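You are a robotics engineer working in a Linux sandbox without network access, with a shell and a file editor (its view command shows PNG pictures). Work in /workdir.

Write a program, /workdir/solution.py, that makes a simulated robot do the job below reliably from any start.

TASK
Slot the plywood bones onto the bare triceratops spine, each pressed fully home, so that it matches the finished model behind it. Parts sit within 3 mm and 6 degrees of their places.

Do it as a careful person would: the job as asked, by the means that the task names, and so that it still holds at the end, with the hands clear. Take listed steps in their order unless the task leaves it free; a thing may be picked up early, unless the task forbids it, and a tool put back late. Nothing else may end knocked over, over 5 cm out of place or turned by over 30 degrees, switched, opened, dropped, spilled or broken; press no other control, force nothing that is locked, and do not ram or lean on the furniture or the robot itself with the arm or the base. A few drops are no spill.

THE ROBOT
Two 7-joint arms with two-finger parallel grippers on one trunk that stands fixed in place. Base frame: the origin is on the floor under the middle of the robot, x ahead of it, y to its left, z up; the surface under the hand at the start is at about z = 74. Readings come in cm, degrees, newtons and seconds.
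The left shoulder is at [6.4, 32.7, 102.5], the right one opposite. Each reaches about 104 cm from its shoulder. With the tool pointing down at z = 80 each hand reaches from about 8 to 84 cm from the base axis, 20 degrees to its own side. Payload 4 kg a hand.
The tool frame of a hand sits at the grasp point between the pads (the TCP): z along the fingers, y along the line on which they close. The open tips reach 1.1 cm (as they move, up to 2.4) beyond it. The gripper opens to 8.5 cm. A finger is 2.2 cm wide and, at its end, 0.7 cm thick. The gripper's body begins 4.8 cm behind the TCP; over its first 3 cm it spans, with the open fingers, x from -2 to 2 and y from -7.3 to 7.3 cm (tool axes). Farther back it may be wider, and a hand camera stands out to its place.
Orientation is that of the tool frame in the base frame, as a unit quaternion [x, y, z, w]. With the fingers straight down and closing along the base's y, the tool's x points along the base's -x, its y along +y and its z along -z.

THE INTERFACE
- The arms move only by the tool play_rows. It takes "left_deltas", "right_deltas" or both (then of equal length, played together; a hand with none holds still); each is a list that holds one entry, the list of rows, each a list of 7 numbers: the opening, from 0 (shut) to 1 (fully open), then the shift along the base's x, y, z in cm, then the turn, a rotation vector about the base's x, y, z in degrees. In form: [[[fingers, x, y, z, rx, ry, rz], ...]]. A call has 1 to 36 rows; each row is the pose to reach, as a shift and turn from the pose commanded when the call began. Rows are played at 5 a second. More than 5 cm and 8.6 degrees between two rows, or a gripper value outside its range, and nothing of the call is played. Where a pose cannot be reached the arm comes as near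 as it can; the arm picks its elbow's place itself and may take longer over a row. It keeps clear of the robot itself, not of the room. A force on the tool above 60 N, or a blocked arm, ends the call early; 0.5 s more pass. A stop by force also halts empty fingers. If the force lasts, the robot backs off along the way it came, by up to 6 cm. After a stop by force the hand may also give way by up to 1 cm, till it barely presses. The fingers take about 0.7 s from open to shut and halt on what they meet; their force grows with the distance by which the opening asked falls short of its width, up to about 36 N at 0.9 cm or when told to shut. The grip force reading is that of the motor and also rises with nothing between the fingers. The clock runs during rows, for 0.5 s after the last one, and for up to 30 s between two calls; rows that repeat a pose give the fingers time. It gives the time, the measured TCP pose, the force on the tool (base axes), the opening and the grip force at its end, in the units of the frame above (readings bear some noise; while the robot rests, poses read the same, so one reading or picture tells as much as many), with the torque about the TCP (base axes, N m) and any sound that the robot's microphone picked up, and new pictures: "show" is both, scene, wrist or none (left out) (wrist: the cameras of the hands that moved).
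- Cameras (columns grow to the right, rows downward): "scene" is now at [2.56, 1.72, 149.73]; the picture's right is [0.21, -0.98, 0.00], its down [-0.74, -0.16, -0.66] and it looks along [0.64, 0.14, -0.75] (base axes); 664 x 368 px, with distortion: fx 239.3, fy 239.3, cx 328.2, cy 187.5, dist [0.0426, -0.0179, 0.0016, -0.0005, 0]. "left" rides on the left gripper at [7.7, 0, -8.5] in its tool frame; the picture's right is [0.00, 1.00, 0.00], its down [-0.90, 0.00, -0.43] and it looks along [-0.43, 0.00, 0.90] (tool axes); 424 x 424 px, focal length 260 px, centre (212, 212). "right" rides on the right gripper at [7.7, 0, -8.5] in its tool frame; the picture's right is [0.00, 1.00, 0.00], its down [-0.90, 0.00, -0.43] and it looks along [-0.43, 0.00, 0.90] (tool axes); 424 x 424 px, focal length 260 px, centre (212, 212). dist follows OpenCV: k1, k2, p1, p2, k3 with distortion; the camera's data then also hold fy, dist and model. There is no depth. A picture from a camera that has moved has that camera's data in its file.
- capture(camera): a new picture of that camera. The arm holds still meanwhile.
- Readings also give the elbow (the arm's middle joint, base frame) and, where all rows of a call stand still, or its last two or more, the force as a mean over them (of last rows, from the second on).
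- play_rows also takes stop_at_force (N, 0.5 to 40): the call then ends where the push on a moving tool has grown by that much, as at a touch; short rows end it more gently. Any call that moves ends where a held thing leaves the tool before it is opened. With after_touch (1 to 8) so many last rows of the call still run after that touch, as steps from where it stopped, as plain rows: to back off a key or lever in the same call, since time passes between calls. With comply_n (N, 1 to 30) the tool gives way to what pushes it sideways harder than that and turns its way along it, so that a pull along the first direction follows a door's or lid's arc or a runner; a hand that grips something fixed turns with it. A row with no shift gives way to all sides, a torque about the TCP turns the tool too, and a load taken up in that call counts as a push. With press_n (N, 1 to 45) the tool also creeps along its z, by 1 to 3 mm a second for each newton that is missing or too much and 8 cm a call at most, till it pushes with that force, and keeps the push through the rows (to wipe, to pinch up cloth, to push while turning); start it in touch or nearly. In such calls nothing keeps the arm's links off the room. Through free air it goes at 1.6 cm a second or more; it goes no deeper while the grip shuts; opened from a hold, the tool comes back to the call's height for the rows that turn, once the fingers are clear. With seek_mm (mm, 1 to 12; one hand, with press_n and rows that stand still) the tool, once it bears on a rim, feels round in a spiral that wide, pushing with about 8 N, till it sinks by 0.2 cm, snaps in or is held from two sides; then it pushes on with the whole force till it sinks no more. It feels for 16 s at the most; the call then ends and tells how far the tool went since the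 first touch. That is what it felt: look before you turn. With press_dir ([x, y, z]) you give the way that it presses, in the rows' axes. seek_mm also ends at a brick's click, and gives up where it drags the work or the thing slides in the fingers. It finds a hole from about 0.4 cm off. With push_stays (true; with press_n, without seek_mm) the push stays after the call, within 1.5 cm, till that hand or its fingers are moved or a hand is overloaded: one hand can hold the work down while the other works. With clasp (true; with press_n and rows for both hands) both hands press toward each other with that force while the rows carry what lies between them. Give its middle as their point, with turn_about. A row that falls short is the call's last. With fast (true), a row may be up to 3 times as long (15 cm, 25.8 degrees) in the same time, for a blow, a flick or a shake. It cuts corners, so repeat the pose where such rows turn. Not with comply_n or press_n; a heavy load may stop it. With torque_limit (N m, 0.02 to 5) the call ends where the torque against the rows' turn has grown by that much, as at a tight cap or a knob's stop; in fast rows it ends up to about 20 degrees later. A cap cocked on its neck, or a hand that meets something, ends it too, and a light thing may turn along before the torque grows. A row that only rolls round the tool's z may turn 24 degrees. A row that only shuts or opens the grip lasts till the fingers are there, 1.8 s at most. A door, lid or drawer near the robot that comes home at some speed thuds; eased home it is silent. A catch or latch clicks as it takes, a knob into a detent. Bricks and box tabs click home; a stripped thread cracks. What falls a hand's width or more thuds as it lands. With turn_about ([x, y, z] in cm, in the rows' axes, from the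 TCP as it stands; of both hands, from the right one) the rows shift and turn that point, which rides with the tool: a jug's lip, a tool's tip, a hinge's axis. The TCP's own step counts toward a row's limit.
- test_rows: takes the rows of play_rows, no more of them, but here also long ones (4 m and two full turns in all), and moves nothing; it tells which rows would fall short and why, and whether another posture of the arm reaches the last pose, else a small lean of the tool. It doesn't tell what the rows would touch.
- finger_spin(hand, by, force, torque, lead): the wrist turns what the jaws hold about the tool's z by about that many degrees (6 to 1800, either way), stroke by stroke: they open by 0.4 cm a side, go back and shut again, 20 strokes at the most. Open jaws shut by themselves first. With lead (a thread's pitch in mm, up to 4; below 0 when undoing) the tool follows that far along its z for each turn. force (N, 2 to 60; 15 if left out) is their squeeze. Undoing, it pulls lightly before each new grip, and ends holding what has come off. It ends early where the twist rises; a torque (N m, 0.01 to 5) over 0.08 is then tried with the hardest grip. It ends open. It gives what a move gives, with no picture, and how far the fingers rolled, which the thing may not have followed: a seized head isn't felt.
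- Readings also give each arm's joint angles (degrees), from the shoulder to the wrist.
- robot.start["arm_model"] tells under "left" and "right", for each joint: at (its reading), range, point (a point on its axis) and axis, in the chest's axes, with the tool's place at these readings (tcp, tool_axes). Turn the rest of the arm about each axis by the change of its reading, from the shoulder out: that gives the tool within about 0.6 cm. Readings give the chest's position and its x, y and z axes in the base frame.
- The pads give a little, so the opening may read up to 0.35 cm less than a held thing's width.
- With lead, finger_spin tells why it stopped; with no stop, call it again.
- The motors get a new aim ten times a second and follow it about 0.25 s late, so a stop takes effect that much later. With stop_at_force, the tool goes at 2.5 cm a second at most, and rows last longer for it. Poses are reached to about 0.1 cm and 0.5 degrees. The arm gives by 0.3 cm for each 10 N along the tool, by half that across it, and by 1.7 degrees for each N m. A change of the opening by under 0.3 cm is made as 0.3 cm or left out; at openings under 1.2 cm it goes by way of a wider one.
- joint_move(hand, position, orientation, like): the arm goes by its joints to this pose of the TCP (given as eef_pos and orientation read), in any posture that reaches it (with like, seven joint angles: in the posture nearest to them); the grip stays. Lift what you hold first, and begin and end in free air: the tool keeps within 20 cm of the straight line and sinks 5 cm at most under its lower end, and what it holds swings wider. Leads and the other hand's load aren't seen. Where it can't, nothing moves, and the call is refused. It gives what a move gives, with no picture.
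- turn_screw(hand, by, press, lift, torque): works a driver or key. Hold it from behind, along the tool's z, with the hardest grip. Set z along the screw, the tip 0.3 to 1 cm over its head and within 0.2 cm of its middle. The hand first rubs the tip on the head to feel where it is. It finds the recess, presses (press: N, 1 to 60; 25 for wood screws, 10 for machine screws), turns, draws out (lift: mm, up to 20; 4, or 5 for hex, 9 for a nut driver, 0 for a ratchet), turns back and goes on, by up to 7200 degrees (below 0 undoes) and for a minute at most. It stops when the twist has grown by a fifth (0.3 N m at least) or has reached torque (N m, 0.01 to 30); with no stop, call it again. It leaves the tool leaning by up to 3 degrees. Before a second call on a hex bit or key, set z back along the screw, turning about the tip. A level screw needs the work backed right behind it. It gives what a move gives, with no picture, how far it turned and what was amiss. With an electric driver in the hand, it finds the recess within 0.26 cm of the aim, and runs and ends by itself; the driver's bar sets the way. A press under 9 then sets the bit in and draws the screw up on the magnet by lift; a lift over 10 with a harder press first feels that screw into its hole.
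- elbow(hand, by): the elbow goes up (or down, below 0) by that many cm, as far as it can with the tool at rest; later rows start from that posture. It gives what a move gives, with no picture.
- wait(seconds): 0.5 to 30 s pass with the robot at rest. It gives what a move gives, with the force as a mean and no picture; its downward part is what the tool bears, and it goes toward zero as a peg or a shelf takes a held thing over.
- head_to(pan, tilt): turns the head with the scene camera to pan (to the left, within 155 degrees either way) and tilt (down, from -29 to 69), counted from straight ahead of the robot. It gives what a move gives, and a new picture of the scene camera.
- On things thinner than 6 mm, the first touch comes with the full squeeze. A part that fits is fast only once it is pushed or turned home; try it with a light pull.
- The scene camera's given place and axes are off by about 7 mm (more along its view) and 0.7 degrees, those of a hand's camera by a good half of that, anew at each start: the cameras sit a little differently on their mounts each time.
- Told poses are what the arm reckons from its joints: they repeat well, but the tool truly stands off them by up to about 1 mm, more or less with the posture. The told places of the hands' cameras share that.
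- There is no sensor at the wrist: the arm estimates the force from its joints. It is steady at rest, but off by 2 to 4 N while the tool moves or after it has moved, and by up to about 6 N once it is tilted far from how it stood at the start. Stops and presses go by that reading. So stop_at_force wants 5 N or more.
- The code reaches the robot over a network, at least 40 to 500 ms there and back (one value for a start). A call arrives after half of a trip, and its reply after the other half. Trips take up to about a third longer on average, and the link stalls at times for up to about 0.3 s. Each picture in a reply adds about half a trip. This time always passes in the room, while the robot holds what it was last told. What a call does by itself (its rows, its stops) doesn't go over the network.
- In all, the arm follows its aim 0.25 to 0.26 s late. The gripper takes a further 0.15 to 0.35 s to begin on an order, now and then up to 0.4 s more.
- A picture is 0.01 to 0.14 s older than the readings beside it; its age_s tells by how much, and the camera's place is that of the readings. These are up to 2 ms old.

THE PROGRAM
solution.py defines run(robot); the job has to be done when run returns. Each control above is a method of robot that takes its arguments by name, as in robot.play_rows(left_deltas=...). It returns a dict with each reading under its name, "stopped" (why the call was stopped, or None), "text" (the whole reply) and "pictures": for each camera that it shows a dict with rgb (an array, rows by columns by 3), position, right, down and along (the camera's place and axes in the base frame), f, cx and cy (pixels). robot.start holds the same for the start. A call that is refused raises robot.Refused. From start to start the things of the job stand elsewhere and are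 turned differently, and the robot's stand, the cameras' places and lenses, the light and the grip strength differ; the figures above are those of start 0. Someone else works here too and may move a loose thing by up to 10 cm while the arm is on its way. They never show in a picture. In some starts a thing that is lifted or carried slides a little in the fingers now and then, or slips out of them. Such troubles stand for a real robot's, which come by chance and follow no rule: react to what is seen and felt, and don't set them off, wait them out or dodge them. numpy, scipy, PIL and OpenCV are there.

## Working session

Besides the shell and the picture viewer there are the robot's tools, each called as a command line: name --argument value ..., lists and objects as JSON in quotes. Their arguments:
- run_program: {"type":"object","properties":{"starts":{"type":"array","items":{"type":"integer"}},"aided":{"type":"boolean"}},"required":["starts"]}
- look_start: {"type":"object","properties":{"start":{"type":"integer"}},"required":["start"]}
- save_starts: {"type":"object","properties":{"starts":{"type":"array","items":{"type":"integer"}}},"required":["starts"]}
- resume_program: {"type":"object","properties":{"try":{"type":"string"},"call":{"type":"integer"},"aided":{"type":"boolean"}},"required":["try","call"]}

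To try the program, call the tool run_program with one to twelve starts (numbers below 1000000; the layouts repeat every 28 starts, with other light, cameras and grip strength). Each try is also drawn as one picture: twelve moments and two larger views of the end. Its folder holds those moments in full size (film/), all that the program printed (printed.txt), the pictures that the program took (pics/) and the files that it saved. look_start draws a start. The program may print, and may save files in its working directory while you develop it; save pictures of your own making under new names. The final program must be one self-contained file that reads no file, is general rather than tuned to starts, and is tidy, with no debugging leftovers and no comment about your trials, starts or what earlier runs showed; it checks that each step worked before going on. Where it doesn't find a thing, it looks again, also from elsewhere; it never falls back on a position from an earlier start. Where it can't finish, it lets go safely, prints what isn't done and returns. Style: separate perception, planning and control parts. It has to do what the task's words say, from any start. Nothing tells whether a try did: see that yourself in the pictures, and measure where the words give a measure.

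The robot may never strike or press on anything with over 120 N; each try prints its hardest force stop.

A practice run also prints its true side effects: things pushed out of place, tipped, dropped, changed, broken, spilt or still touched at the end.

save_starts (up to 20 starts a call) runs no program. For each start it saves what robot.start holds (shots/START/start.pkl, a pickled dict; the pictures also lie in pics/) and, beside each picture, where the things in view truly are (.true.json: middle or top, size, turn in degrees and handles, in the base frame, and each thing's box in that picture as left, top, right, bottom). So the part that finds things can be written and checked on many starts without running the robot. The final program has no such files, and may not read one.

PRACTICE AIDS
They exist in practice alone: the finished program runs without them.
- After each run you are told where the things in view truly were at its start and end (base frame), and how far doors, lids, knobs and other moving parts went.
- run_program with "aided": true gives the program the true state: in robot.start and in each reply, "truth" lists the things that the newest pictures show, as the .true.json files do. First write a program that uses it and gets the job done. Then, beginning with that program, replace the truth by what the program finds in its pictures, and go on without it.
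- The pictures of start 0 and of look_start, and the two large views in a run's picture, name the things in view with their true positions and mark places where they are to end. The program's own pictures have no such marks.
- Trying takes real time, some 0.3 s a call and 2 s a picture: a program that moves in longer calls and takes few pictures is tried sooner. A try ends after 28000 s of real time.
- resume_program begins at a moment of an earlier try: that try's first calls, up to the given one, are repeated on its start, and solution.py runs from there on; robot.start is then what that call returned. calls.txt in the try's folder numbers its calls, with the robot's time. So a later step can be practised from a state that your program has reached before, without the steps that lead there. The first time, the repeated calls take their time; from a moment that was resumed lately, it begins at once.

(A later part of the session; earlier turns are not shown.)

```bash
cd /workdir && cat src/60_job.py
```

```text
# ======================================================================================
# The job
# ======================================================================================

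CUBE = np.array(list(itertools.product((-1, 1), repeat=3)))
ATTEMPTS = 9
LIKELY, PLAUSIBLE = 0.45, 0.25


class Step:
    """A seat, the piece that is to fill it, and the tool poses that have been tried on that while it lay loose."""

    def __init__(self, kind, seat):
        self.kind, self.seat = kind, seat
        self.piece, self.failed = None, []
        self.snapped = self.done = False


class Job:
    def __init__(self, robot):
        self.rig, self.world = Rig(robot), World()
        self.arms = [Arm(self.rig, hand) for hand in HANDS]
        self.steps = []

    def partner(self, arm):
        return self.arms[1 - self.arms.index(arm)]

    # ---- getting about

    def travel(self, arm, goal):
        """Takes a hand over everything to a pose, or to the ceiling over it."""
        other = self.partner(arm)
        legs = route(self.world, arm, arm.aim, goal)
        if arm_gap(arm.model, legs, other.model.spheres(other.aim)) < ARM_CLEARANCE and not other.width:
            other.follow(route(self.world, other, other.aim, other.model.park))
        if not arm.follow(legs, 3.0 if arm.width else 4.5):
            raise Trouble(f"the {arm.hand} arm did not get to its goal")
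        arm.raise_elbow()

    def park(self, arm):
        self.travel(arm, arm.model.park)
        if arm.twisted:
            arm.unwind()

    def straighten(self, arm):
        """Parks an arm in the posture that the plans count on, whatever its posture is now."""
        rise = arm.model.park[2, 3] - arm.aim[2, 3]
        if rise > 1:
            arm.follow(arm.line(shifted(arm.aim, UP * rise)))
        if not arm.unwind():
            self.travel(arm, arm.model.park)
            arm.unwind()

    def withdraw(self, arm):
        """Rises straight, and then on to the ceiling."""
        clear = shifted(arm.aim, UP * LOW_HOVER)
        arm.follow(arm.line(clear) + route(self.world, arm, clear, clear), 2.0)

    def get_clear(self, arm):
        """Feels a hand's way up to the ceiling, backing off from what it meets."""
        for attempt in range(4):
            if arm.feel(route(self.world, arm, arm.aim, arm.aim)):
                return
            arm.feel(arm.line(arm.aim @ pose((0, 0, -3))), 2 * TOUCH)

    # ---- looking

    def look(self, arm):
        view, other = View(arm.picture(), arm.mount), self.partner(arm)
        own = arm.shape
        view.hide(transform(arm.link.pose, own.corners[:own.seen_by_own_camera]), 4 if arm.calibrated else 14)
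        view.hide(transform(other.link.pose, other.shape.corners), 3)
        centres, radii = other.model.spheres(other.link.pose)
        view.hide(centres[:13, None] + 0.8 * radii[:13, None, None] * CUBE, 0)
        return view

    def look_at(self, arm, target, preference, distances):
        """A view of a point from a viewpoint of that kind, or None."""
        arm.gap = FULL_GAP
        tool = vantage(self.world, arm, target, distances, preference)
        if tool is None:
            return None
        self.travel(arm, tool)
        return self.look(arm)

    def overview(self):
        """Finds the boards that are not known, with the head camera."""
        for pan, tilt, least in ((0, 50, 0.1), (15, 42, 0.1), (-15, 42, 0.1), (0, 46, -0.2)):
            picture = self.rig.call("head_to", pan=pan, tilt=tilt)["pictures"]["scene"]
            survey(self.world, View(picture, Link()), least)
            if all(board.found for board in self.world.boards):
                return
        raise Trouble("not found: " + ", ".join(board.name for board in self.world.boards if not board.found))

    def visit(self, arm, board, preference, distances=(30, 35, 40)):
        """Looks at a board and measures it. Returns the view, or None."""
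        target = board.link.pose[:3, 3] + UP * (3 if board in self.world.holders else 7)
        view = self.look_at(arm, target, preference, distances)
        return view if view and locate(self.world, board, view, ARM_PLAY if arm.calibrated else MOUNT_PLAY) else None

    def find(self, arm, board):
        """Looks for a board from several sides, and then over the whole table."""
        board.not_at, may_be_upset = [], board in self.world.holders and board.origin is not None
        for attempt in range(5):
            if attempt:
                for each in self.arms:
                    self.park(each)
                board.found = False
                board.not_at.append(board.link.pose)
                self.overview()
            for upset, roll in [(False, -60), (False, 60)] + [(True, 60), (True, -60)] * may_be_upset:
                board.upset = upset
                if self.visit(arm, board, from_above(arm.model, roll), (34, 40)):
                    return
        raise Trouble(f"the {board.name} is not to be seen")

    def prepare(self, arm):
        """Measures how a hand's camera sits on its mount."""
        spine = self.world.spine
        for attempt in range(3):
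            holder = min(self.world.holders, key=lambda board: np.linalg.norm(board.link.pose[:3, 3] - arm.model.shoulder))
            sightings = []
            for board, roll in ((holder, -70), (holder, 70), (spine, 20), (spine, None)):
                preference = facing(spine.link.pose[:3, 1], 40) if roll is None else from_above(arm.model, roll)
                view = self.visit(arm, board, preference)
                if view:
                    sightings.append((view, board))
                elif roll is not None:
                    self.find(arm, board)
            if len(sightings) >= 3 and calibrate(self.world, arm.mount, sightings):
                arm.calibrated = True
                return
        raise Trouble(f"the {arm.hand} camera's pictures do not agree")

    def read_model(self):
        """The order of the ribs on the finished model, from tail to head."""
        model, totals = self.world.model, {}
        for arm, elevation in itertools.product(self.arms[::-1], (24, 36)):
            view = self.visit(arm, model, facing(model.link.pose[:3, 1], elevation), (30, 36, 42, 50))
            if view:
                for ribs, evidence in rib_evidence(self.world, view).items():
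                    totals[ribs] = totals.get(ribs, 0) + evidence
                best, second = sorted(totals, key=totals.get)[:-3:-1]
                self.world.dress_model(best)
                if totals[best] - totals[second] > 12:
                    return best
        if not totals:
            model.found = False
            model.not_at.append(model.link.pose)
            raise Trouble("the finished model is not to be seen")
        return best

    # ---- taking a piece from its holder

    def sight(self, arm, board, tool):
        """Looks at a board from over a pose of the tool. Tells whether it still stands where it was."""
        was, arm.gap = board.link.pose, FULL_GAP
        self.travel(arm, shifted(tool, UP * 12))
        if not locate(self.world, board, self.look(arm), ARM_PLAY):
            self.find(arm, board)
        distance, angle = separation(was, board.link.pose)
        return distance < 1 and angle < 4

    def pinch(self, arm, tool):
        """Comes down from above and shuts the fingers there. Tells whether they hold plywood."""
        arm.open(PICK_GAP)
        if arm.feel(descent(self.world, arm, tool)) and arm.grasp():
            return True
        arm.open(PICK_GAP)
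        self.withdraw(arm)
        return False

    def slide(self, board, goal, arm, handle):
        """Slides a board along the table, by something that stands on it."""
        if self.sight(arm, board, board.link.pose @ handle) and self.pinch(arm, board.link.pose @ handle):
            arm.feel(arm.line(shifted(goal @ handle, UP * 0.1)), 25)
            arm.relax()
            arm.open(PICK_GAP)
            board.link.pose, origin = arm.tool @ inverse(handle), board.origin
            self.withdraw(arm)
            self.sight(arm, board, arm.aim @ pose((0, 0, 9)))
            board.origin = origin

    def make_room(self):
        """Slides boards a little nearer where the steps ahead are out of easy reach."""
        for attempt in range(3):
            slide = plan_slide(self.world, self.arms, [(step.kind, step.seat) for step in self.steps if not step.piece])
            if slide is None:
                return
            self.slide(*slide)

    def take(self, step):
        for attempt in range(4):
            plan = plan_step(self.world, self.arms, step.kind, step.seat)
            if plan is None or plan.cost > 2 * AWKWARD:
                self.make_room()
                plan = plan_step(self.world, self.arms, step.kind, step.seat)
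            if plan is None:
                step.piece = stock(self.world, step.kind)[0]
                return step.piece.pass_to(self.world.table)
            arm, piece = plan.arm, plan.piece
            if self.sight(arm, piece.carrier, piece.pose @ plan.grasp):
                break
        else:
            raise Trouble("its holder does not stay in one place")
        step.piece = piece
        if not self.pinch(arm, piece.pose @ plan.grasp):
            piece.pass_to(self.world.nowhere)
            raise Trouble("the fingers did not find it in its holder")
        piece.put(arm, inverse(plan.grasp))
        piece.seat = plan.seat
        arm.follow(arm.line(shifted(arm.aim, UP * (HOLDER_DEPTH + 0.4))), 0.8)

    # ---- getting back a piece that is loose

    def observe(self, piece, target, preference, distances):
        """A list with a clue to a lost piece, if either hand can get such a view of the target."""
        for arm in sorted(self.arms, key=lambda arm: np.linalg.norm(target - arm.model.shoulder)):
            self.park(self.partner(arm))
            view = self.look_at(arm, target, preference, distances)
            if view:
                for board in [*self.world.holders, self.world.spine]:
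                    if np.linalg.norm((board.link.pose[:3, 3] - target)[:2]) < 22 and view.shows(board.link.pose[:3, 3]):
                        locate(self.world, board, view, ARM_PLAY)
                view.slack.pose = np.eye(4)
                return [Clue(self.world, view, piece)]
        return []

    def examine(self, step, clues, place, lost_at):
        """Adds views of a place from more and more sides. Tells whether they show the lost piece."""
        piece, heading = step.piece, bearing(place)
        usual = [self.world.spine.link.pose @ step.seat, piece.first_place.pose]
        for sides in ((-55, 55), (0, 140), (-140, None)):
            for side in sides:
                preference = (facing(unit(piece.pose[:3, 1] * (1, 1, 0)), 40) if side is None
                              else along(turn(UP * (heading + side)) @ turn((0, 55, 0))[:, 0]))
                clues += self.observe(piece, place, preference, (27, 31, 36))
            rating = locate_stray(self.world, piece, clues, lost_at, usual)
            if rating > LIKELY and sum(clue.view.shows(piece.middle) for clue in clues) > 2:
                return True
            if rating > PLAUSIBLE:
                place = piece.middle
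            elif sides[0] == 0:
                break
        return rating > FAIR

    def search(self, step):
        """Looks for a lost piece under where it was last, and then all over the table."""
        piece, was = step.piece, step.piece.pose
        lost_at, clues, examined = np.r_[piece.middle[:2], TABLE_HEIGHT + 3], [], []
        spots = lattice((38, -45, TABLE_HEIGHT), (90, 45, TABLE_HEIGHT), 30).reshape(-1, 3)
        boards = [board.link.pose[:3, 3] + 2 * UP for board in [*self.world.holders, self.world.spine]]
        for spot in [lost_at] + sorted(spots, key=lambda spot: np.linalg.norm(spot - lost_at)):
            clues += self.observe(piece, spot, along(-UP), (42, 36))
            places = itertools.chain(likely_places(self.world, clues, lost_at) if clues else [], [lost_at], boards)
            fresh = (place for place in places if all(np.linalg.norm((place - old)[:2]) > 7 for old in examined))
            place = next(fresh, None)
            if place is not None:
                examined.append(place)
                if self.examine(step, clues, place, lost_at):
                    return piece.pass_to(self.world.table)
        piece.link.pose = was
        raise Stuck("it is lost")

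    def poise(self, plan):
        """Brings the shut fingers to just over a piece. Tells whether they got there."""
        arm, over = plan.arm, shifted(plan.tool, UP)
        self.travel(arm, shifted(over, plan.entry))
        arm.open(0)
        return arm.feel(descent(self.world, arm, shifted(over, plan.entry))) and arm.feel(arm.line(over))

    def draw_out(self, step):
        """Slides a loose piece into the open under a fingertip."""
        piece = step.piece
        plan = plan_drag(self.world, self.arms, piece, step.failed)
        if plan is None:
            raise Stuck("it lies where the fingers cannot get at it")
        arm = plan.arm
        step.failed.append(inverse(piece.pose) @ plan.tool)
        self.park(self.partner(arm))
        piece.pass_to(self.world.nowhere)
        if self.poise(plan):
            arm.feel(arm.line(shifted(plan.tool, -0.4 * UP)), 0.75 * TOUCH)
            pressed = shifted(arm.tool, -0.45 * UP)
            arm.feel(arm.line(pressed, shifted(pressed, plan.leave)), 2.5 * TOUCH)
            piece.link.pose = shifted(piece.link.pose, (arm.tool - pressed)[:3, 3] * (1, 1, 0))
            arm.feel(arm.line(shifted(arm.tool, UP), shifted(arm.tool, UP + plan.entry)), 2 * TOUCH)

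    def pick_up(self, step):
        """Takes hold of a loose piece, and lifts it clear unless it stands in its slot."""
        piece, step.snapped = step.piece, False
        plan = plan_pickup(self.world, self.arms, piece, step.seat, step.failed)
        if plan is None:
            if not any(seating_grasps(self.world, arm, piece, step.seat) for arm in self.arms):
                raise Stuck("no hand can get at its seat")
            self.draw_out(step)
            raise Trouble("it lay where it could not be gripped")
        arm, outside, slot = plan.arm, shifted(plan.tool, plan.entry), in_slot(self.world, piece, step.seat)
        step.failed.append(plan.grasp.tool)
        self.park(self.partner(arm))
        self.travel(arm, outside)
        arm.open(plan.grasp.gap)
        if arm.feel(descent(self.world, arm, outside)) and arm.feel(arm.line(plan.tool)) and arm.grasp(plan.grasp.width):
            piece.put(arm, inverse(plan.grasp.tool))
            piece.seat, freed = slot, shifted(plan.tool, plan.leave)
            if self.can_seat(piece) or arm.feel(arm.line(freed) + route(self.world, arm, freed, freed), 1.5 * TOUCH):
                step.failed.pop()
                return
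            arm.feel(arm.line(*[freed] * bool(arm.aim[2, 3] > freed[2, 3]), plan.tool), 2 * TOUCH)
        piece.pass_to(self.world.nowhere)
        arm.open(plan.grasp.gap)
        if arm.aim[2, 3] < outside[2, 3]:
            arm.feel(arm.line(outside), 2 * TOUCH)
        raise Trouble("it could not be picked up")

    def set_down(self, piece):
        """Lays a held piece on the table."""
        arm = piece.carrier
        tool = free_place(self.world, arm, piece)
        self.travel(arm, tool)
        arm.feel(descent(self.world, arm, tool))
        arm.open(min(arm.width + 4, FULL_GAP))
        piece.pass_to(self.world.nowhere)
        self.get_clear(arm)

    # ---- changing the grasp

    def can_seat(self, piece):
        return (piece.seat is not None
                and seat_cost(self.world, piece.carrier, piece, held_grasp(piece), piece.seat) < np.inf)

    def hand_over(self, piece, grasp, frame):
        """Brings a held piece to a pose, where the other hand takes it with that grasp."""
        giver, taker = piece.carrier, self.partner(piece.carrier)
        self.park(taker)
        self.travel(giver, frame @ inverse(piece.link.pose))
        taker.open(grasp.gap)
        views = [self.look(giver)]
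        for tool in stand_offs(taker, piece, grasp):
            self.travel(taker, tool)
            views.append(self.look(taker))
        if not gauge_held(self.world, piece, views, held_grasp(piece).width == PLY):
            self.park(taker)
            self.set_down(piece)
            raise Trouble("it is not to be seen how it lies in the hand")
        held, tool = held_grasp(piece), piece.pose @ grasp.tool
        if not hands_fit(held, grasp, 0.25) or taker.model.strain(tool) == np.inf:
            return
        leaver = taker
        if (taker.follow(taker.line(tool @ pose((0, 0, -5.5))), 2.0) and taker.feel(taker.line(tool))
                and taker.grasp(grasp.width)):
            leaver, piece.seat = giver, None
            piece.put(taker, inverse(grasp.tool))
        leaver.open((held if leaver is giver else grasp).gap)
        leaver.follow(leaver.line(leaver.aim @ pose((0, 0, -6)), leaver.aim @ pose((0, 0, -STAND_OFF))), 1.5)
        self.park(leaver)
        if leaver is taker:
            raise Trouble("the other hand could not take it over")

    def regrasp(self, step):
        """Passes a piece from hand to hand until it is held in a way that suits its seat."""
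        piece = step.piece
        relay = Relay(self.world, self.arms, piece, step.seat)
        for attempt in range(5):
            cost, grasp, frame = relay.plan(piece.carrier, held_grasp(piece))
            if grasp is None:
                break
            self.hand_over(piece, grasp, frame)
        cost, piece.seat = best_seat(self.world, piece.carrier, piece, held_grasp(piece), step.seat)
        if cost == np.inf:
            self.set_down(piece)
            raise Trouble("it cannot be seated the way it is held")

    # ---- putting it on the spine

    def carrier_of(self, kind):
        """The mounted bone that a leg of that kind hangs on, or None."""
        return next((step.piece for step in self.steps if step.done and step.kind == CARRIERS[kind][0]), None)

    def home(self, piece):
        """The tool's pose when the piece that it holds is home."""
        seat = piece.seat
        if piece.kind in CARRIERS:
            bone = self.carrier_of(piece.kind)
            seat = bone.link.pose @ inverse(bone.seat) @ seat
        return self.world.spine.link.pose @ seat @ inverse(piece.link.pose)

    def watch(self, arm, piece):
        """Brings the other hand to where it sees the held piece over its place."""
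        other, home = self.partner(arm), self.home(piece)
        seated = home @ piece.link.pose
        target = transform(seated, slot_end(piece.kind)) + UP * 2.5
        obstacles = [arm.model.spheres(tool) for tool in (arm.aim, home)]
        other.gap = FULL_GAP
        for preference, distances in ((facing(seated[:3, 1], 28), (26, 31, 36)), (anywhere, (30, 38, 46))):
            tool = vantage(self.world, other, target, distances, preference, obstacles)
            if tool is not None:
                return self.travel(other, tool)
        raise Trouble("there is no view of its place")

    def measure(self, arm, piece):
        """Measures the held piece and the spine."""
        other = self.partner(arm)
        views = self.look(arm), self.look(other)
        if gauge(self.world, piece, *views):
            return
        if not any(locate(self.world, self.world.spine, view, ARM_PLAY) for view in views[::-1]):
            self.park(arm)
            self.find(other, self.world.spine)
        elif gauge(self.world, piece, *views):
            return
        raise Trouble("it and its place are not both to be seen")

    def hover(self, arm, piece):
        """Lowers a held piece to just over its slot."""
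        aside = np.zeros(3)
        if piece.kind in CARRIERS:
            aside = -0.6 * np.sign(SLOT_ENDS[piece.kind][0]) * self.world.spine.link.pose[:3, 0]
        for attempt in range(4):
            was = self.home(piece)
            self.travel(arm, shifted(was, aside))
            self.watch(arm, piece)
            self.measure(arm, piece)
            if not self.can_seat(piece):
                raise Trouble("the grasp does not suit its seat")
            if separation(was, self.home(piece))[0] < 2:
                break
        if not arm.feel(descent(self.world, arm, shifted(self.home(piece), aside + UP * LOW_HOVER))):
            raise Trouble("it met something on its way down")

    def press(self, step, arm, home):
        """Presses a piece down and notes whether it snaps. Tells whether it went into its slot."""
        self.rig.snapped = False
        try:
            return arm.press(home)
        finally:
            step.snapped = step.snapped or self.rig.snapped

    def insert(self, step):
        """Feeds a piece from over its slot into it and presses it home."""
        piece, arm = step.piece, step.piece.carrier
        for attempt in range(4):
            for look in range(3):
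                was = self.home(piece)
                self.measure(arm, piece)
                if separation(was, self.home(piece))[0] < 0.35:
                    break
                arm.feel(arm.line(shifted(self.home(piece), UP * LOW_HOVER)))
            home = self.home(piece)
            if self.press(step, arm, home) or step.snapped:
                return
            arm.follow(arm.line(shifted(arm.tool, UP * (home[2, 3] + LOW_HOVER - arm.tool[2, 3]))), 0.8)
        raise Trouble("it does not go into its slot")

    def sits_home(self, arm, piece, tolerance):
        """Takes a hand away from a piece. Tells whether the other hand's camera shows that in its seat."""
        other = self.partner(arm)
        self.withdraw(arm)
        seen = gauge_seated(self.world, piece, self.look(other))
        if not seen:
            self.park(arm)
            view = self.look_at(other, piece.middle, facing(piece.pose[:3, 1], 38), (26, 31, 36))
            seen = view and gauge_seated(self.world, piece, view)
        return seen and np.all(np.array(separation(piece.link.pose, piece.seat)) < tolerance)

    def release(self, step):
        """Lets go of a piece in its slot, presses on its top unless it has snapped, and checks that it is home."""
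        piece, arm = step.piece, step.piece.carrier
        arm.open(RELEASE_GAP)
        piece.put(self.world.spine, piece.seat)
        if not step.snapped and self.sits_home(arm, piece, (0.6, 7)):
            plan = plan_push(self.world, arm, piece)
            if plan and self.poise(plan):
                self.press(step, arm, plan.tool)
        if not step.snapped:
            raise Trouble("it has not snapped home")
        if not self.sits_home(arm, piece, (0.2, 4)):
            raise Trouble("it is not seen to be home")

    # ---- the whole

    def advance(self, step):
        """Carries a step on from wherever its piece is."""
        if step.piece is None:
            self.take(step)
        piece = step.piece
        if piece.carrier in (self.world.nowhere, self.world.spine):
            piece.pass_to(self.world.nowhere)
            self.search(step)
        if piece.carrier is self.world.table:
            piece.seat = in_slot(self.world, piece, step.seat)
            if step.snapped and piece.seat is not None:
                step.done = True
                return piece.put(self.world.spine, piece.seat)
            self.pick_up(step)
        if not self.can_seat(piece):
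            self.regrasp(step)
        if in_slot(self.world, piece, step.seat) is None:
            self.hover(piece.carrier, piece)
        else:
            self.watch(piece.carrier, piece)
        self.insert(step)
        self.release(step)
        step.done = True

    def recover(self):
        """After trouble: notes what the hands no longer hold, and gets them clear of things."""
        for arm in self.arms:
            arm.aim = arm.link.pose = arm.tool
            if not (arm.holding and self.world.on(arm)):
                for piece in self.world.on(arm):
                    piece.pass_to(self.world.nowhere)
                if arm.gap == 0:
                    arm.open(max(arm.width, PLY) + PICK_GAP - PLY)
        for arm in self.arms:
            self.get_clear(arm)
        for arm in self.arms:
            if arm.twisted:
                self.straighten(arm)

    def persist(self, name, action, attempts):
        """Tries an action again and again. Tells whether it worked."""
        for attempt in range(attempts):
            try:
                if attempt:
                    self.recover()
                action()
                return True
            except Exception as trouble:
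                print(f"{name}: {trouble}")
                if isinstance(trouble, Stuck):
                    break
        return False

    def get_ready(self):
        for arm in self.arms:
            self.straighten(arm)
        self.overview()
        for arm in self.arms:
            if not arm.calibrated:
                self.prepare(arm)
        self.steps = [Step(kind, seat) for kind, seat in seats(self.read_model())]
        self.make_room()

    def empty_hands(self):
        self.recover()
        for arm in self.arms:
            for piece in self.world.on(arm):
                self.set_down(piece)
        for arm in self.arms:
            self.straighten(arm)

    def is_due(self, step, last_round):
        """A leg waits for the bone that it hangs on, and the frill for the forelegs, whose way it bars."""
        if step.done or step.kind in CARRIERS and not self.carrier_of(step.kind):
            return False
        return step.kind != "frill" or last_round or all(leg.done for leg in self.steps if leg.kind == "foreleg")

    def run(self):
        if not self.persist("getting ready", self.get_ready, 4):
            print("Not done: no piece has been put on the spine.")
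        for last_round, step in itertools.product((False, False, True), self.steps):
            action = functools.partial(self.advance, step)
            if self.is_due(step, last_round) and not self.persist(step.kind, action, ATTEMPTS):
                self.persist("letting go", self.empty_hands, 3)
        self.persist("parking", lambda: [self.park(arm) for arm in self.arms], 3)
        for step in self.steps:
            if not step.done:
                print(f"Not done: a {step.kind} is not on the spine.")


def run(robot):
    Job(robot).run()
```

View /workdir/runs/015_start111/film.png

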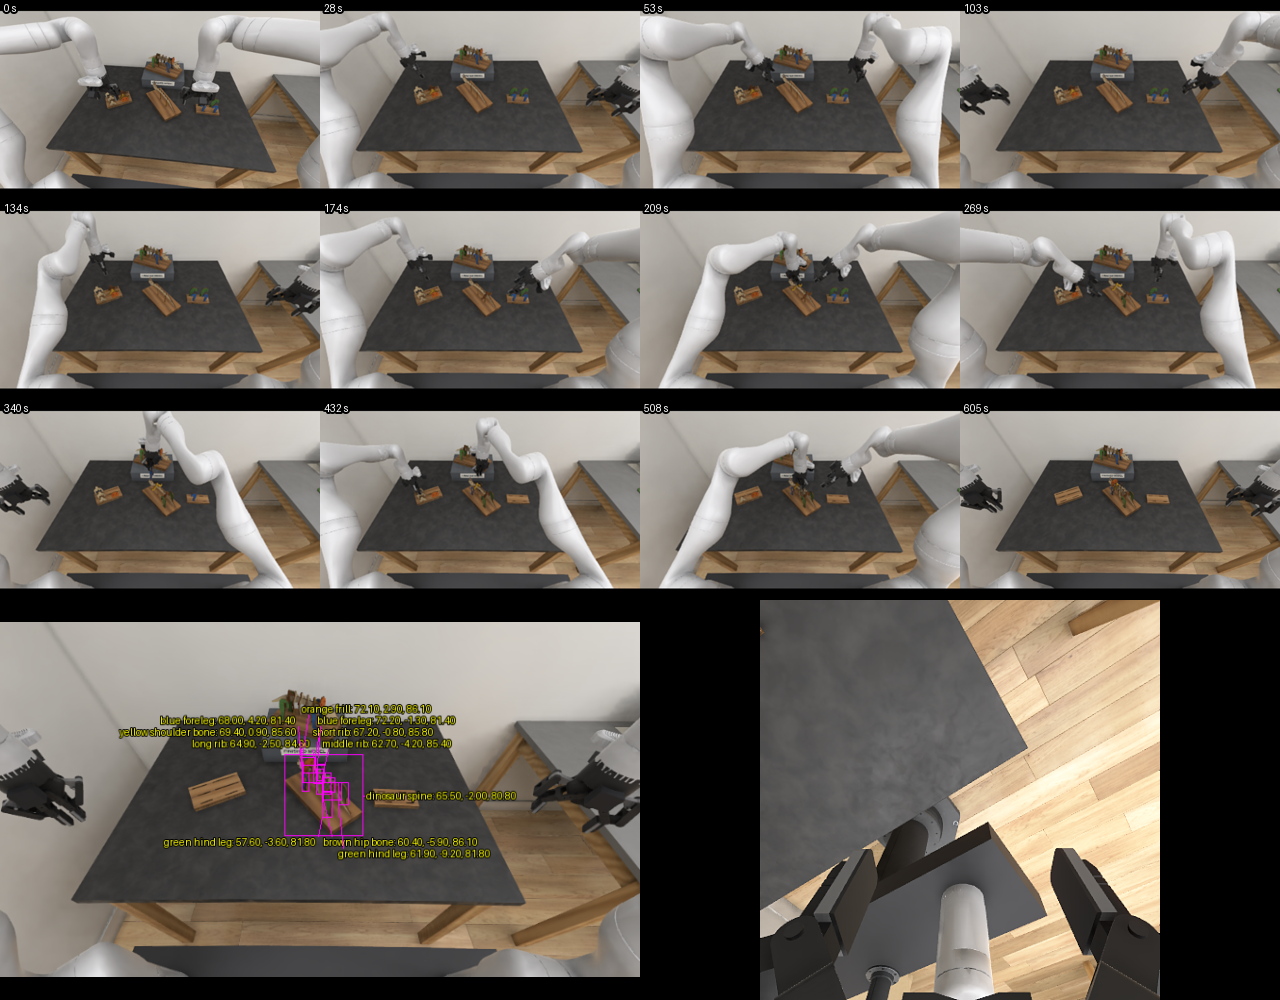

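```bash
cd /workdir && ls runs/015_start111 runs/015_start111/film; sed -n 1,70p runs/015_start111/calls.txt | cut -c1-200; grep -n "def plan_slide" -A62 src/40_planning.py
```

```text
runs/015_start111:
calls.txt
film
film.png
pics
printed.txt
solution.py

runs/015_start111/film:
00_0s.png
01_28s.png
02_53s.png
03_103s.png
04_134s.png
05_174s.png
06_209s.png
07_269s.png
08_340s.png
09_432s.png
10_508s.png
11_605s.png
1 1.2 s play_rows
2 8.8 s joint_move
3 16.6 s joint_move
4 17.7 s head_to
5 21.6 s play_rows
6 21.6 s capture
7 28.4 s play_rows
8 28.4 s capture
9 32.3 s play_rows
10 32.3 s capture
11 37.8 s play_rows
12 37.9 s capture
13 46.3 s play_rows
14 46.4 s capture
15 52.7 s play_rows
16 52.7 s capture
17 56.3 s play_rows
18 56.4 s capture
19 59.9 s play_rows
20 60.0 s capture
21 66.7 s play_rows
22 71.4 s play_rows
23 75.4 s play_rows
24 75.4 s capture
25 103.4 s play_rows
26 105.9 s play_rows
27 109.8 s play_rows
28 109.8 s capture
29 112.1 s play_rows
30 118.2 s play_rows
31 119.6 s play_rows
32 121.2 s play_rows
33 123.3 s play_rows
34 126.4 s play_rows
35 126.5 s capture
36 131.3 s play_rows
37 131.4 s capture
38 133.5 s play_rows
39 140.1 s play_rows
40 141.6 s play_rows
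41 143.1 s play_rows
42 148.7 s play_rows
43 152.4 s play_rows
44 152.5 s capture
45 152.6 s capture
46 157.2 s play_rows
47 157.2 s capture
48 157.3 s capture
49 162.2 s play_rows
50 163.2 s play_rows
51 164.2 s play_rows
52 165.1 s play_rows
53 166.9 s play_rows
54 168.2 s play_rows
55 170.0 s play_rows
56 170.0 s capture
57 173.7 s play_rows
58 173.7 s capture
59 176.0 s play_rows
60 182.6 s play_rows
61 183.9 s play_rows
62 185.5 s play_rows
63 190.3 s play_rows
64 192.0 s play_rows
65 192.0 s capture
66 192.1 s capture
67 197.5 s play_rows
68 197.6 s capture
69 197.7 s capture
70 202.8 s play_rows
401:def plan_slide(world, arms, steps):
402-    """Where a step is out of easy reach: (board, goal, arm, handle) of a slide that helps, or None."""
403-    costs = outlook(world, arms, steps)
404-    hard = [index for index, cost in costs.items() if cost > AWKWARD]
405-    if not hard:
406-        return None
407-
408-    def cost_with(board, goal, chosen=None):
409-        was, board.link.pose = board.link.pose, goal
410-        total = sum(outlook(world, arms, steps, chosen).values())
411-        board.link.pose = was
412-        return total + separation(board.origin, goal)[1] / 40
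413-
414-    kinds = {steps[index][0] for index in hard}
415-    boards = [world.spine] + [board for board in world.holders if any(piece.kind in kinds for piece in world.on(board))]
416-    slides = sorted(((board, goal) for board in boards for goal in slide_goals(world, board)),
417-                    key=lambda slide: cost_with(*slide, hard))
418-    for total, board, goal in sorted(((cost_with(*slide), *slide) for slide in slides[:5]), key=by_first):
419-        handle = total < sum(costs.values()) - 2 and plan_handle(world, arms, board, goal)
420-        if handle:
421-            return board, goal, *handle
422-    return None
```

```bash
cd /workdir && cat src/40_planning.py
```

```text
# ======================================================================================
# Planning: postures, paths, viewpoints and grasps
# ======================================================================================

POINTING_DOWN = np.diag([1.0, -1.0, -1.0])
CEILING = TABLE_HEIGHT + 17.5
PICK_GAP, RELEASE_GAP = 2.0, 1.5
LOW_HOVER = JOINT_OVERLAP + 0.5
PARK_POSTURE = (-33, 5, 0, 100, 0, 75, 0)
ARM_CLEARANCE = 2.0
MOST_SLIDE = 4.2
AWKWARD, IMPOSSIBLE = 3.2, 30
# For each of an arm's limits, the share of the way there that is kept free for what later measurements change.
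LIMIT_MARGINS = np.array([0.18, 0.06, 0.04, 0.08, 0.1, 0.03])


def tool_axes(yaw, lean=(0, 0, 0)):
    return turn(lean) @ turn(UP * yaw) @ POINTING_DOWN


def leaning_axes(angles, yaw_step):
    """(angle, axes) of the tool at all yaws, pointing down or leaning by these angles to any side."""
    leans = [np.zeros(3)] + [angle * turn(UP * side)[0] for angle in angles for side in range(0, 360, 30)]
    return [(np.linalg.norm(lean), tool_axes(yaw, lean)) for yaw in range(0, 360, yaw_step) for lean in leans]


def yaw_and_lean(tool):
    along = tool[:3, 2]
    axis = np.cross(-UP, along)
    lean = unit(axis) * np.degrees(np.arctan2(np.linalg.norm(axis), -along[2]))
    return bearing(turn(-lean) @ tool[:3, 0]), lean


def signed_angle(a, b, axis):
    return np.degrees(np.arctan2(np.cross(a, b) @ axis, a @ b))


class ArmModel:
    """An arm with its elbow up, for judging which tool poses suit it."""

    def __init__(self, start, hand):
        model = start["arm_model"][hand]
        points = np.array(model["point"] + [model["tcp"]], float)
        self.upper, self.fore, self.hand = np.linalg.norm(np.diff(points[[1, 3, 5, 7]], axis=0), axis=1)
        self.shoulder = np.array(start["chest position"]) + (*points[0, :2], points[1, 2])
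        self.reach = self.upper + self.fore - 0.6
        outward = np.copysign(PARK_POSTURE[0], self.shoulder[1])
        self.park = pose(self.shoulder + turn(UP * outward) @ (35, 0, 2.5), tool_axes(outward))

    def wrist(self, tool):
        return tool[:3, 3] - self.hand * tool[:3, 2]

    def stretch(self, tool):
        return np.linalg.norm(self.wrist(tool) - self.shoulder)

    def heading(self, point):
        return bearing(point - self.shoulder)

    def elbow(self, tool):
        line = self.wrist(tool) - self.shoulder
        span = min(np.linalg.norm(line), self.reach)
        along, line = (span ** 2 + self.upper ** 2 - self.fore ** 2) / (2 * span), unit(line)
        return self.shoulder + along * line + np.sqrt(max(self.upper ** 2 - along ** 2, 0)) * unit(UP - line[2] * line)

    def wrist_angles(self, tool):
        """The forearm's twist, the wrist's bend and the hand's roll."""
        wrist = self.wrist(tool)
        forearm = unit(wrist - self.elbow(tool))
        hinge = unit(np.cross(forearm, tool[:3, 2]))
        return (signed_angle(unit(np.cross(UP, wrist - self.shoulder)), hinge, forearm),
                signed_angle(forearm, tool[:3, 2], hinge), signed_angle(-hinge, tool[:3, 1], tool[:3, 2]))

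    def strain(self, tool):
        """0 for an easy pose, more toward the arm's limits, much more right at them, and infinite beyond."""
        stretch = self.stretch(tool)
        if not 31 < stretch <= self.reach or np.linalg.norm(self.wrist(tool)[:2]) < 29:
            return np.inf
        twist, bend, roll = np.abs(self.wrist_angles(tool))
        if twist > 100 or not 12 < bend < 112 or roll > 152:
            return np.inf
        excess = np.array([(stretch - self.reach + 4) / 4, (38 - stretch) / 7, (twist - 60) / 40, (30 - bend) / 18,
                           (bend - 100) / 12, (roll - 95) / 57])
        return float(np.sum(excess.clip(0) ** 2 + 3 * (1 + (excess - 1) / LIMIT_MARGINS).clip(0) ** 2))

    def eased(self, tool, pivot, slack=0.0):
        """The pose, leaned about a pivot as little as brings it within reach."""
        axis = unit(np.cross(self.wrist(tool) - pivot, self.shoulder - self.wrist(tool)))
        for angle in np.arange(0, 45, 0.5):
            leaned = turned_about(tool, axis * angle, pivot)
            if self.stretch(leaned) <= self.reach - slack:
                break
        return leaned

    def spheres(self, tool):
        """The arm and hand as centres and radii."""
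        elbow, wrist = self.elbow(tool), self.wrist(tool)
        hand = transform(tool, [(0, 0, -24), (0, 0, -17), (5, 0, -15), (0, 0, -9), (7.5, 0, -10), (0, 3.5, -5),
                                (0, -3.5, -5), (0, 0, 0)])
        centres = np.vstack([np.linspace(self.shoulder, elbow, 7), np.linspace(elbow, wrist, 6), hand])
        return centres, np.r_[[6.5] * 7, [5.5] * 6, 5, 5, 5, 6, 3.5, 3.5, 3.5, 4]


def sphere_gap(first, second):
    distances = np.linalg.norm(first[0][:, None] - second[0], axis=2)
    return (distances - first[1][:, None] - second[1]).min()


def cloud(bodies):
    return np.vstack([transform(body.pose, body.plate.cloud) for body in bodies] + [np.zeros((0, 3))])


def line_path(model, start, goal, pivot):
    """Closely spaced poses from start to goal, turning the way that the wrist can.

    pivot is a point of the tool; the tool leans about it where the arm would not reach.
    """
    (yaw, lean), (last_yaw, last_lean) = yaw_and_lean(start), yaw_and_lean(goal)
    first, last = transform(start, pivot), transform(goal, pivot)
    slack = min(model.reach - max(model.stretch(start), model.stretch(goal)), 1.0)
    spacing, options = np.clip(np.linalg.norm(last - first) / 12, 0.25, 0.74), []
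    for swing in wrapped(last_yaw - yaw) * np.ones(2) - (0, np.copysign(360, wrapped(last_yaw - yaw))):
        turning = np.hypot(swing, np.linalg.norm(last_lean - lean))
        count = int(max(np.linalg.norm(last - first) / spacing, turning / 1.8)) + 1
        path = []
        for share in np.arange(1, count + 1) / count:
            point = first + share * (last - first)
            axes = tool_axes(yaw + share * swing, lean + share * (last_lean - lean))
            path.append(model.eased(pose(point - axes @ pivot, axes), point, min(slack, 1.0) - 0.01))
        rolls = np.unwrap([model.wrist_angles(tool)[2] for tool in [start] + path[::-5][::-1]], period=360)
        options.append((np.abs(rolls).max(), path))
        if options[0][0] < 165:
            break
    return min(options, key=by_first)[1]


def thinned(start, path, stride):
    """As few of the poses as leave no step longer than the stride or wider than a row allows."""
    kept = [start]
    for tool, following in zip(path, path[1:] + [None]):
        if following is None or np.any(np.array(separation(kept[-1], following)) > (stride, 7.5)):
            kept.append(tool)
    return kept[1:]


def load_points(world, arm):
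    """The corners of what a hand holds, in the tool's frame; the fingertips if it is empty."""
    return np.vstack([UP * tip_reach(PLY)] + [transform(piece.link.pose, piece.plate.points) for piece in world.on(arm)])


def raised(world, arm, tool, ceiling=CEILING):
    """The pose straight above this one at which the hand and its load clear everything."""
    load = load_points(world, arm)
    lowest = min(arm.shape.lowest(tool), transform(tool, load)[:, 2].min())
    tool = shifted(tool, UP * max(ceiling - lowest, 0))
    return arm.model.eased(tool, transform(tool, far_end(load)))


def far_end(load):
    return load[load[:, 2] > load[:, 2].max() - 1].mean(0)


def route(world, arm, start, goal):
    """Paths up from the start, across, and down to the goal or to the ceiling over it."""
    pivot, shape = far_end(load_points(world, arm)), arm.shape
    tall = cloud(world.model.fixed if world.model.found else [])
    for ceiling in CEILING + np.array([0, 5, 10]):
        stops = [start, raised(world, arm, start, ceiling), raised(world, arm, goal, ceiling), raised(world, arm, goal)]
        legs = [line_path(arm.model, a, b, pivot) for a, b in zip(stops, stops[1:]) if max(separation(a, b)) > 0.02]
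        if all(shape.clearance(tool, tall) > 2 for tool in sum(legs, [])[::3]):
            break
    return legs


def descent(world, arm, goal):
    """Paths to the point over a goal at the tool's present height, and straight down from there."""
    pivot = far_end(load_points(world, arm))
    above = shifted(goal, UP * (transform(arm.aim, pivot) - transform(goal, pivot))[2])
    above = arm.model.eased(above, transform(above, pivot))
    return [line_path(arm.model, a, b, pivot) for a, b in ((arm.aim, above), (above, goal))]


def arm_gap(model, legs, spheres):
    """How near an arm comes to the other's spheres along these paths."""
    return min([sphere_gap(model.spheres(tool), spheres) for tool in sum(legs, [])[::-2]], default=np.inf)


def vantage(world, arm, target, distances, preference, obstacles=()):
    """The best viewpoint that an arm can get to and away from, or None.

    obstacles are the other arm's spheres as it stands, and as it is going to stand.
    """
    things = cloud([body for body in world.bodies() if body not in world.on(arm)])
    model, shape = arm.model, arm.shape
    free = (tool for tool in viewpoints(model, target, distances, preference, arm.aim)
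            if shape.lowest(tool) >= CEILING and shape.clearance(tool, things) > 2.5
            and all(arm_gap(model, [[tool]], spheres) > ARM_CLEARANCE + 1.5 for spheres in obstacles))
    for tool in itertools.islice(free, 25):
        there_and_back = route(world, arm, arm.aim, tool) + route(world, arm, tool, model.park)
        if all(arm_gap(model, there_and_back, spheres) > ARM_CLEARANCE for spheres in obstacles[:1]):
            return tool
    return None


def viewpoints(model, target, distances, preference, near):
    """Tool poses whose camera looks at the target, the best and nearest first.

    preference(direction, tool) rates a direction of view; less is better.
    """
    rated = []
    for lean, axes in leaning_axes((12, 24, 34, 44), 15):
        direction = axes @ CAMERA_AXES[:, 2]
        for rank, distance in enumerate(distances):
            tool = pose(target - distance * direction - axes @ CAMERA_PLACE, axes)
            cost = preference(direction, tool)
            if cost < np.inf:
                way = np.linalg.norm(tool[:3, 3] - near[:3, 3]) / 150 + np.linalg.norm(axes - near[:3, :3]) / 8
                rated.append((cost + model.strain(tool) + 0.3 * rank + lean / 200 + way, tool))
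    return [tool for cost, tool in sorted(rated, key=by_first) if cost < np.inf]


def facing(normal, elevation):
    """Prefers views of a face with that normal from about that many degrees above."""
    def preference(direction, _):
        squareness, steepness = abs(unit(direction[:2]) @ normal[:2]), np.degrees(np.arcsin(-direction[2]))
        if squareness < 0.55 or abs(steepness - elevation) > 16:
            return np.inf
        return 5 * (1 - min(squareness, 0.92)) ** 2 + ((steepness - elevation) / 16) ** 2
    return preference


def anywhere(direction, _):
    """Prefers flat views, from any side."""
    return 3 * direction[2] ** 2


def along(wanted):
    """Prefers views in about that direction."""
    def preference(direction, _):
        return np.inf if direction @ wanted < 0.9 else 40 * (1 - direction @ wanted)
    return preference


def from_above(model, roll):
    """Prefers steep views with the hand rolled by that much."""
    def preference(direction, tool):
        return np.inf if direction[2] > -0.7 else ((model.wrist_angles(tool)[2] - roll) / 25) ** 2
    return preference


def pad_area(plate, tool):
    """How much of the plate lies between the pads, with the tool's pose given in the plate's frame."""
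    local = transform(inverse(tool), plate.dots)
    beyond = local[:, 2] - tip_reach(PLY)
    return np.sum((np.abs(local[:, 0]) < 1.1) & (beyond < 0) & (beyond > -3.8)) * DOT_SPACING ** 2


def pinch(tip, tilt, camera_side):
    """The tool's pose, in a plate's frame, with the fingertips at that point of its faces."""
    axes = turn((0, tilt, 0)) @ tool_axes(90 - 90 * camera_side)
    return pose(np.asarray(tip) - tip_reach(PLY) * axes[:, 2], axes)


@functools.cache
def face_grasps(kind, tilt, camera_side):
    """Ways to pinch a piece from above, as (weakness, tool in the piece's frame); the firmest first."""
    plate, grasps = SHAPES[kind], []
    if kind in CARRIERS:
        x, z = SLOT_ENDS[kind]
        for aside, above in itertools.product(np.arange(1.5, 3.7, 0.25), np.arange(-1.6, 1.0, 0.35)):
            tool = pinch((x - np.sign(x) * aside, 0, z + above), tilt, camera_side)
            grasps.append((pad_area(plate, tool), 0.3 * (aside - 1.5), tool))
    else:
        forward = turn((0, tilt, 0)) @ -UP
        for depth in (1.8, 1.3, 0.8) if kind == "frill" else (0.9, 0.7, 0.5, 0.3):
            tool = pinch(UP * (plate.high[2] - 0.8) + depth * forward, tilt, camera_side)
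            grasps.append((pad_area(plate, tool), 0, tool))
    ample = 5.0 if kind in CARRIERS else 2.5
    rated = [(lever + 3 * max(1 - area / ample, 0) ** 2 - area / 100, tool) for area, lever, tool in grasps if area > 1.2]
    return sorted(rated, key=by_first)


def surroundings(bodies, frame):
    """Bodies as seen from a frame, in a form that can be a key."""
    return tuple((body.plate, tuple(np.round(inverse(frame) @ body.pose, 2).ravel())) for body in bodies)


@functools.lru_cache(64)
def surrounding_cloud(around):
    return np.vstack([transform(np.reshape(frame, (4, 4)), plate.cloud) for plate, frame in around])


@functools.cache
def fitting_grasp(kind, tilt, camera_side, at_start, at_seat):
    """The firmest grasp that leaves the fingers room in both surroundings, or None."""
    for weakness, tool in face_grasps(kind, tilt, camera_side):
        if (hand_shape(RELEASE_GAP).clearance(tool, surrounding_cloud(at_seat)) > 0.22
                and hand_shape(PICK_GAP).clearance(tool, surrounding_cloud(at_start)) > 0.3):
            return weakness, tool
    return None


class Transfer:
    """A way to take a piece to its seat: which arm, and the tool in the piece's frame."""

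    def __init__(self, piece, arm, grasp, seat, cost):
        self.piece, self.arm, self.grasp, self.seat, self.cost = piece, arm, grasp, seat, cost


def work_strain(model, tool, rise):
    """The strain of working at a pose and straight above it."""
    strain = model.strain(tool)
    return max(strain, model.strain(shifted(tool, UP * rise))) if strain < np.inf else strain


def has_room(world, tool, board, margin=0.8, held=None):
    """Whether a hand at work on one board keeps clear of what stands on the others or lies about."""
    others = cloud([body for each in world.boards + [world.table] if each is not board
                    for body in world.group(each) if body is not held])
    return hand_shape(PICK_GAP).clearance(tool, others) > margin


def plan_transfer(world, arms, piece, seat):
    """The easiest way to take a piece from where it stands to its seat, or None."""
    start, spine, best = piece.pose, world.spine.link.pose, None
    at_start = surroundings([body for body in world.group(piece.carrier) if body is not piece], start)
    ends = [(end, surroundings(world.group(world.spine), spine @ end)) for end in equivalents(piece.kind, seat)]
    for tilt, side in itertools.product(sorted(range(-45, 46, 5), key=abs), (1, -1)):
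        leaning = (tilt / 22) ** 2 + abs(tilt) / 60 + 0.3 * (tilt * side > 0)
        for end, at_seat in ends:
            fitting = (best is None or leaning < best.cost) and fitting_grasp(piece.kind, tilt, side, at_start, at_seat)
            for arm in arms if fitting else ():
                weakness, grasp = fitting
                pick, place = start @ grasp, spine @ end @ grasp
                cost = (leaning + weakness + work_strain(arm.model, pick, HOLDER_DEPTH + 0.4)
                        + work_strain(arm.model, place, LOW_HOVER))
                if (cost < (best.cost if best else np.inf)
                        and has_room(world, pick, piece.carrier) and has_room(world, place, world.spine)):
                    best = Transfer(piece, arm, grasp, end, cost)
    return best


def stock(world, kind):
    return [piece for piece in world.pieces if piece.kind == kind and piece.carrier in world.holders]


def plan_step(world, arms, kind, seat):
    """The easiest transfer of any piece of that kind from a holder, or None."""
    plans = [plan_transfer(world, arms, piece, seat) for piece in stock(world, kind)]
    return min(filter(None, plans), key=lambda plan: plan.cost, default=None)


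def outlook(world, arms, steps, chosen=None):
    """What the steps (or the chosen ones among them) would cost, done one after another."""
    before = [(piece, piece.carrier, piece.link.pose) for piece in world.pieces]
    costs = {}
    for index, (kind, seat) in enumerate(steps):
        plan = None
        if chosen is None or index in chosen:
            plan = plan_step(world, arms, kind, seat)
            costs[index] = plan.cost if plan else IMPOSSIBLE
        (plan.piece if plan else stock(world, kind)[0]).put(world.spine, plan.seat if plan else seat)
    for piece, carrier, frame in before:
        piece.put(carrier, frame)
    return costs


def slide_goals(world, board):
    """Poses near a board's own place to which it can be slid without touching another."""
    others = cKDTree(cloud([body for each in world.boards if each is not board for body in each.fixed[:2]])[:, :2])
    footprint = transform(board.fixed[0].chain[1].pose, board.fixed[0].plate.cloud)
    for direction, angle in itertools.product(range(90, 271, 30), (0, -20, 20)):
        goal = shifted(board.origin @ pose(yaw=angle), MOST_SLIDE * turn(UP * direction)[:, 0])
        points = transform(goal, footprint)
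        if others.query(points[:, :2])[0].min() > 3 and world.inside_table(points).min() > 3:
            yield goal


def handles(world, board):
    """Tool poses, in a board's frame, that pinch something by which it can be slid."""
    for tilt, side in itertools.product((0, -10, 10, -20, 20, -30, 30), (1, -1)):
        if board is world.spine:
            yield from (pinch((x, 0, z), tilt, side) for x, z in ((0, 10.4), (-2.8, 10.5), (-12.8, 8.6), (11.3, 8.2)))
        else:
            yield from (piece.link.pose @ tool for piece in world.on(board)
                        for _, tool in face_grasps(piece.kind, tilt, side)[:1])


def plan_handle(world, arms, board, goal):
    """The arm and handle with which to slide a board to that pose, or None."""
    options = [(work_strain(arm.model, board.link.pose @ handle, 2) + work_strain(arm.model, goal @ handle, 2)
                + np.linalg.norm(handle[:2, 3]) / 6 + 6 * (1 + handle[2, 2]), arm, handle)
               for handle in handles(world, board) for arm in arms]
    own = transform(inverse(board.link.pose), cloud(world.group(board)))
    for cost, arm, handle in sorted(options, key=by_first):
        if (cost < np.inf and hand_shape(PICK_GAP).clearance(handle, own) > 0.35
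                and all(has_room(world, place @ handle, board) for place in (board.link.pose, goal))):
            return arm, handle
    return None


def plan_slide(world, arms, steps):
    """Where a step is out of easy reach: (board, goal, arm, handle) of a slide that helps, or None."""
    costs = outlook(world, arms, steps)
    hard = [index for index, cost in costs.items() if cost > AWKWARD]
    if not hard:
        return None

    def cost_with(board, goal, chosen=None):
        was, board.link.pose = board.link.pose, goal
        total = sum(outlook(world, arms, steps, chosen).values())
        board.link.pose = was
        return total + separation(board.origin, goal)[1] / 40

    kinds = {steps[index][0] for index in hard}
    boards = [world.spine] + [board for board in world.holders if any(piece.kind in kinds for piece in world.on(board))]
    slides = sorted(((board, goal) for board in boards for goal in slide_goals(world, board)),
                    key=lambda slide: cost_with(*slide, hard))
    for total, board, goal in sorted(((cost_with(*slide), *slide) for slide in slides[:5]), key=by_first):
        handle = total < sum(costs.values()) - 2 and plan_handle(world, arms, board, goal)
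        if handle:
            return board, goal, *handle
    return None
```

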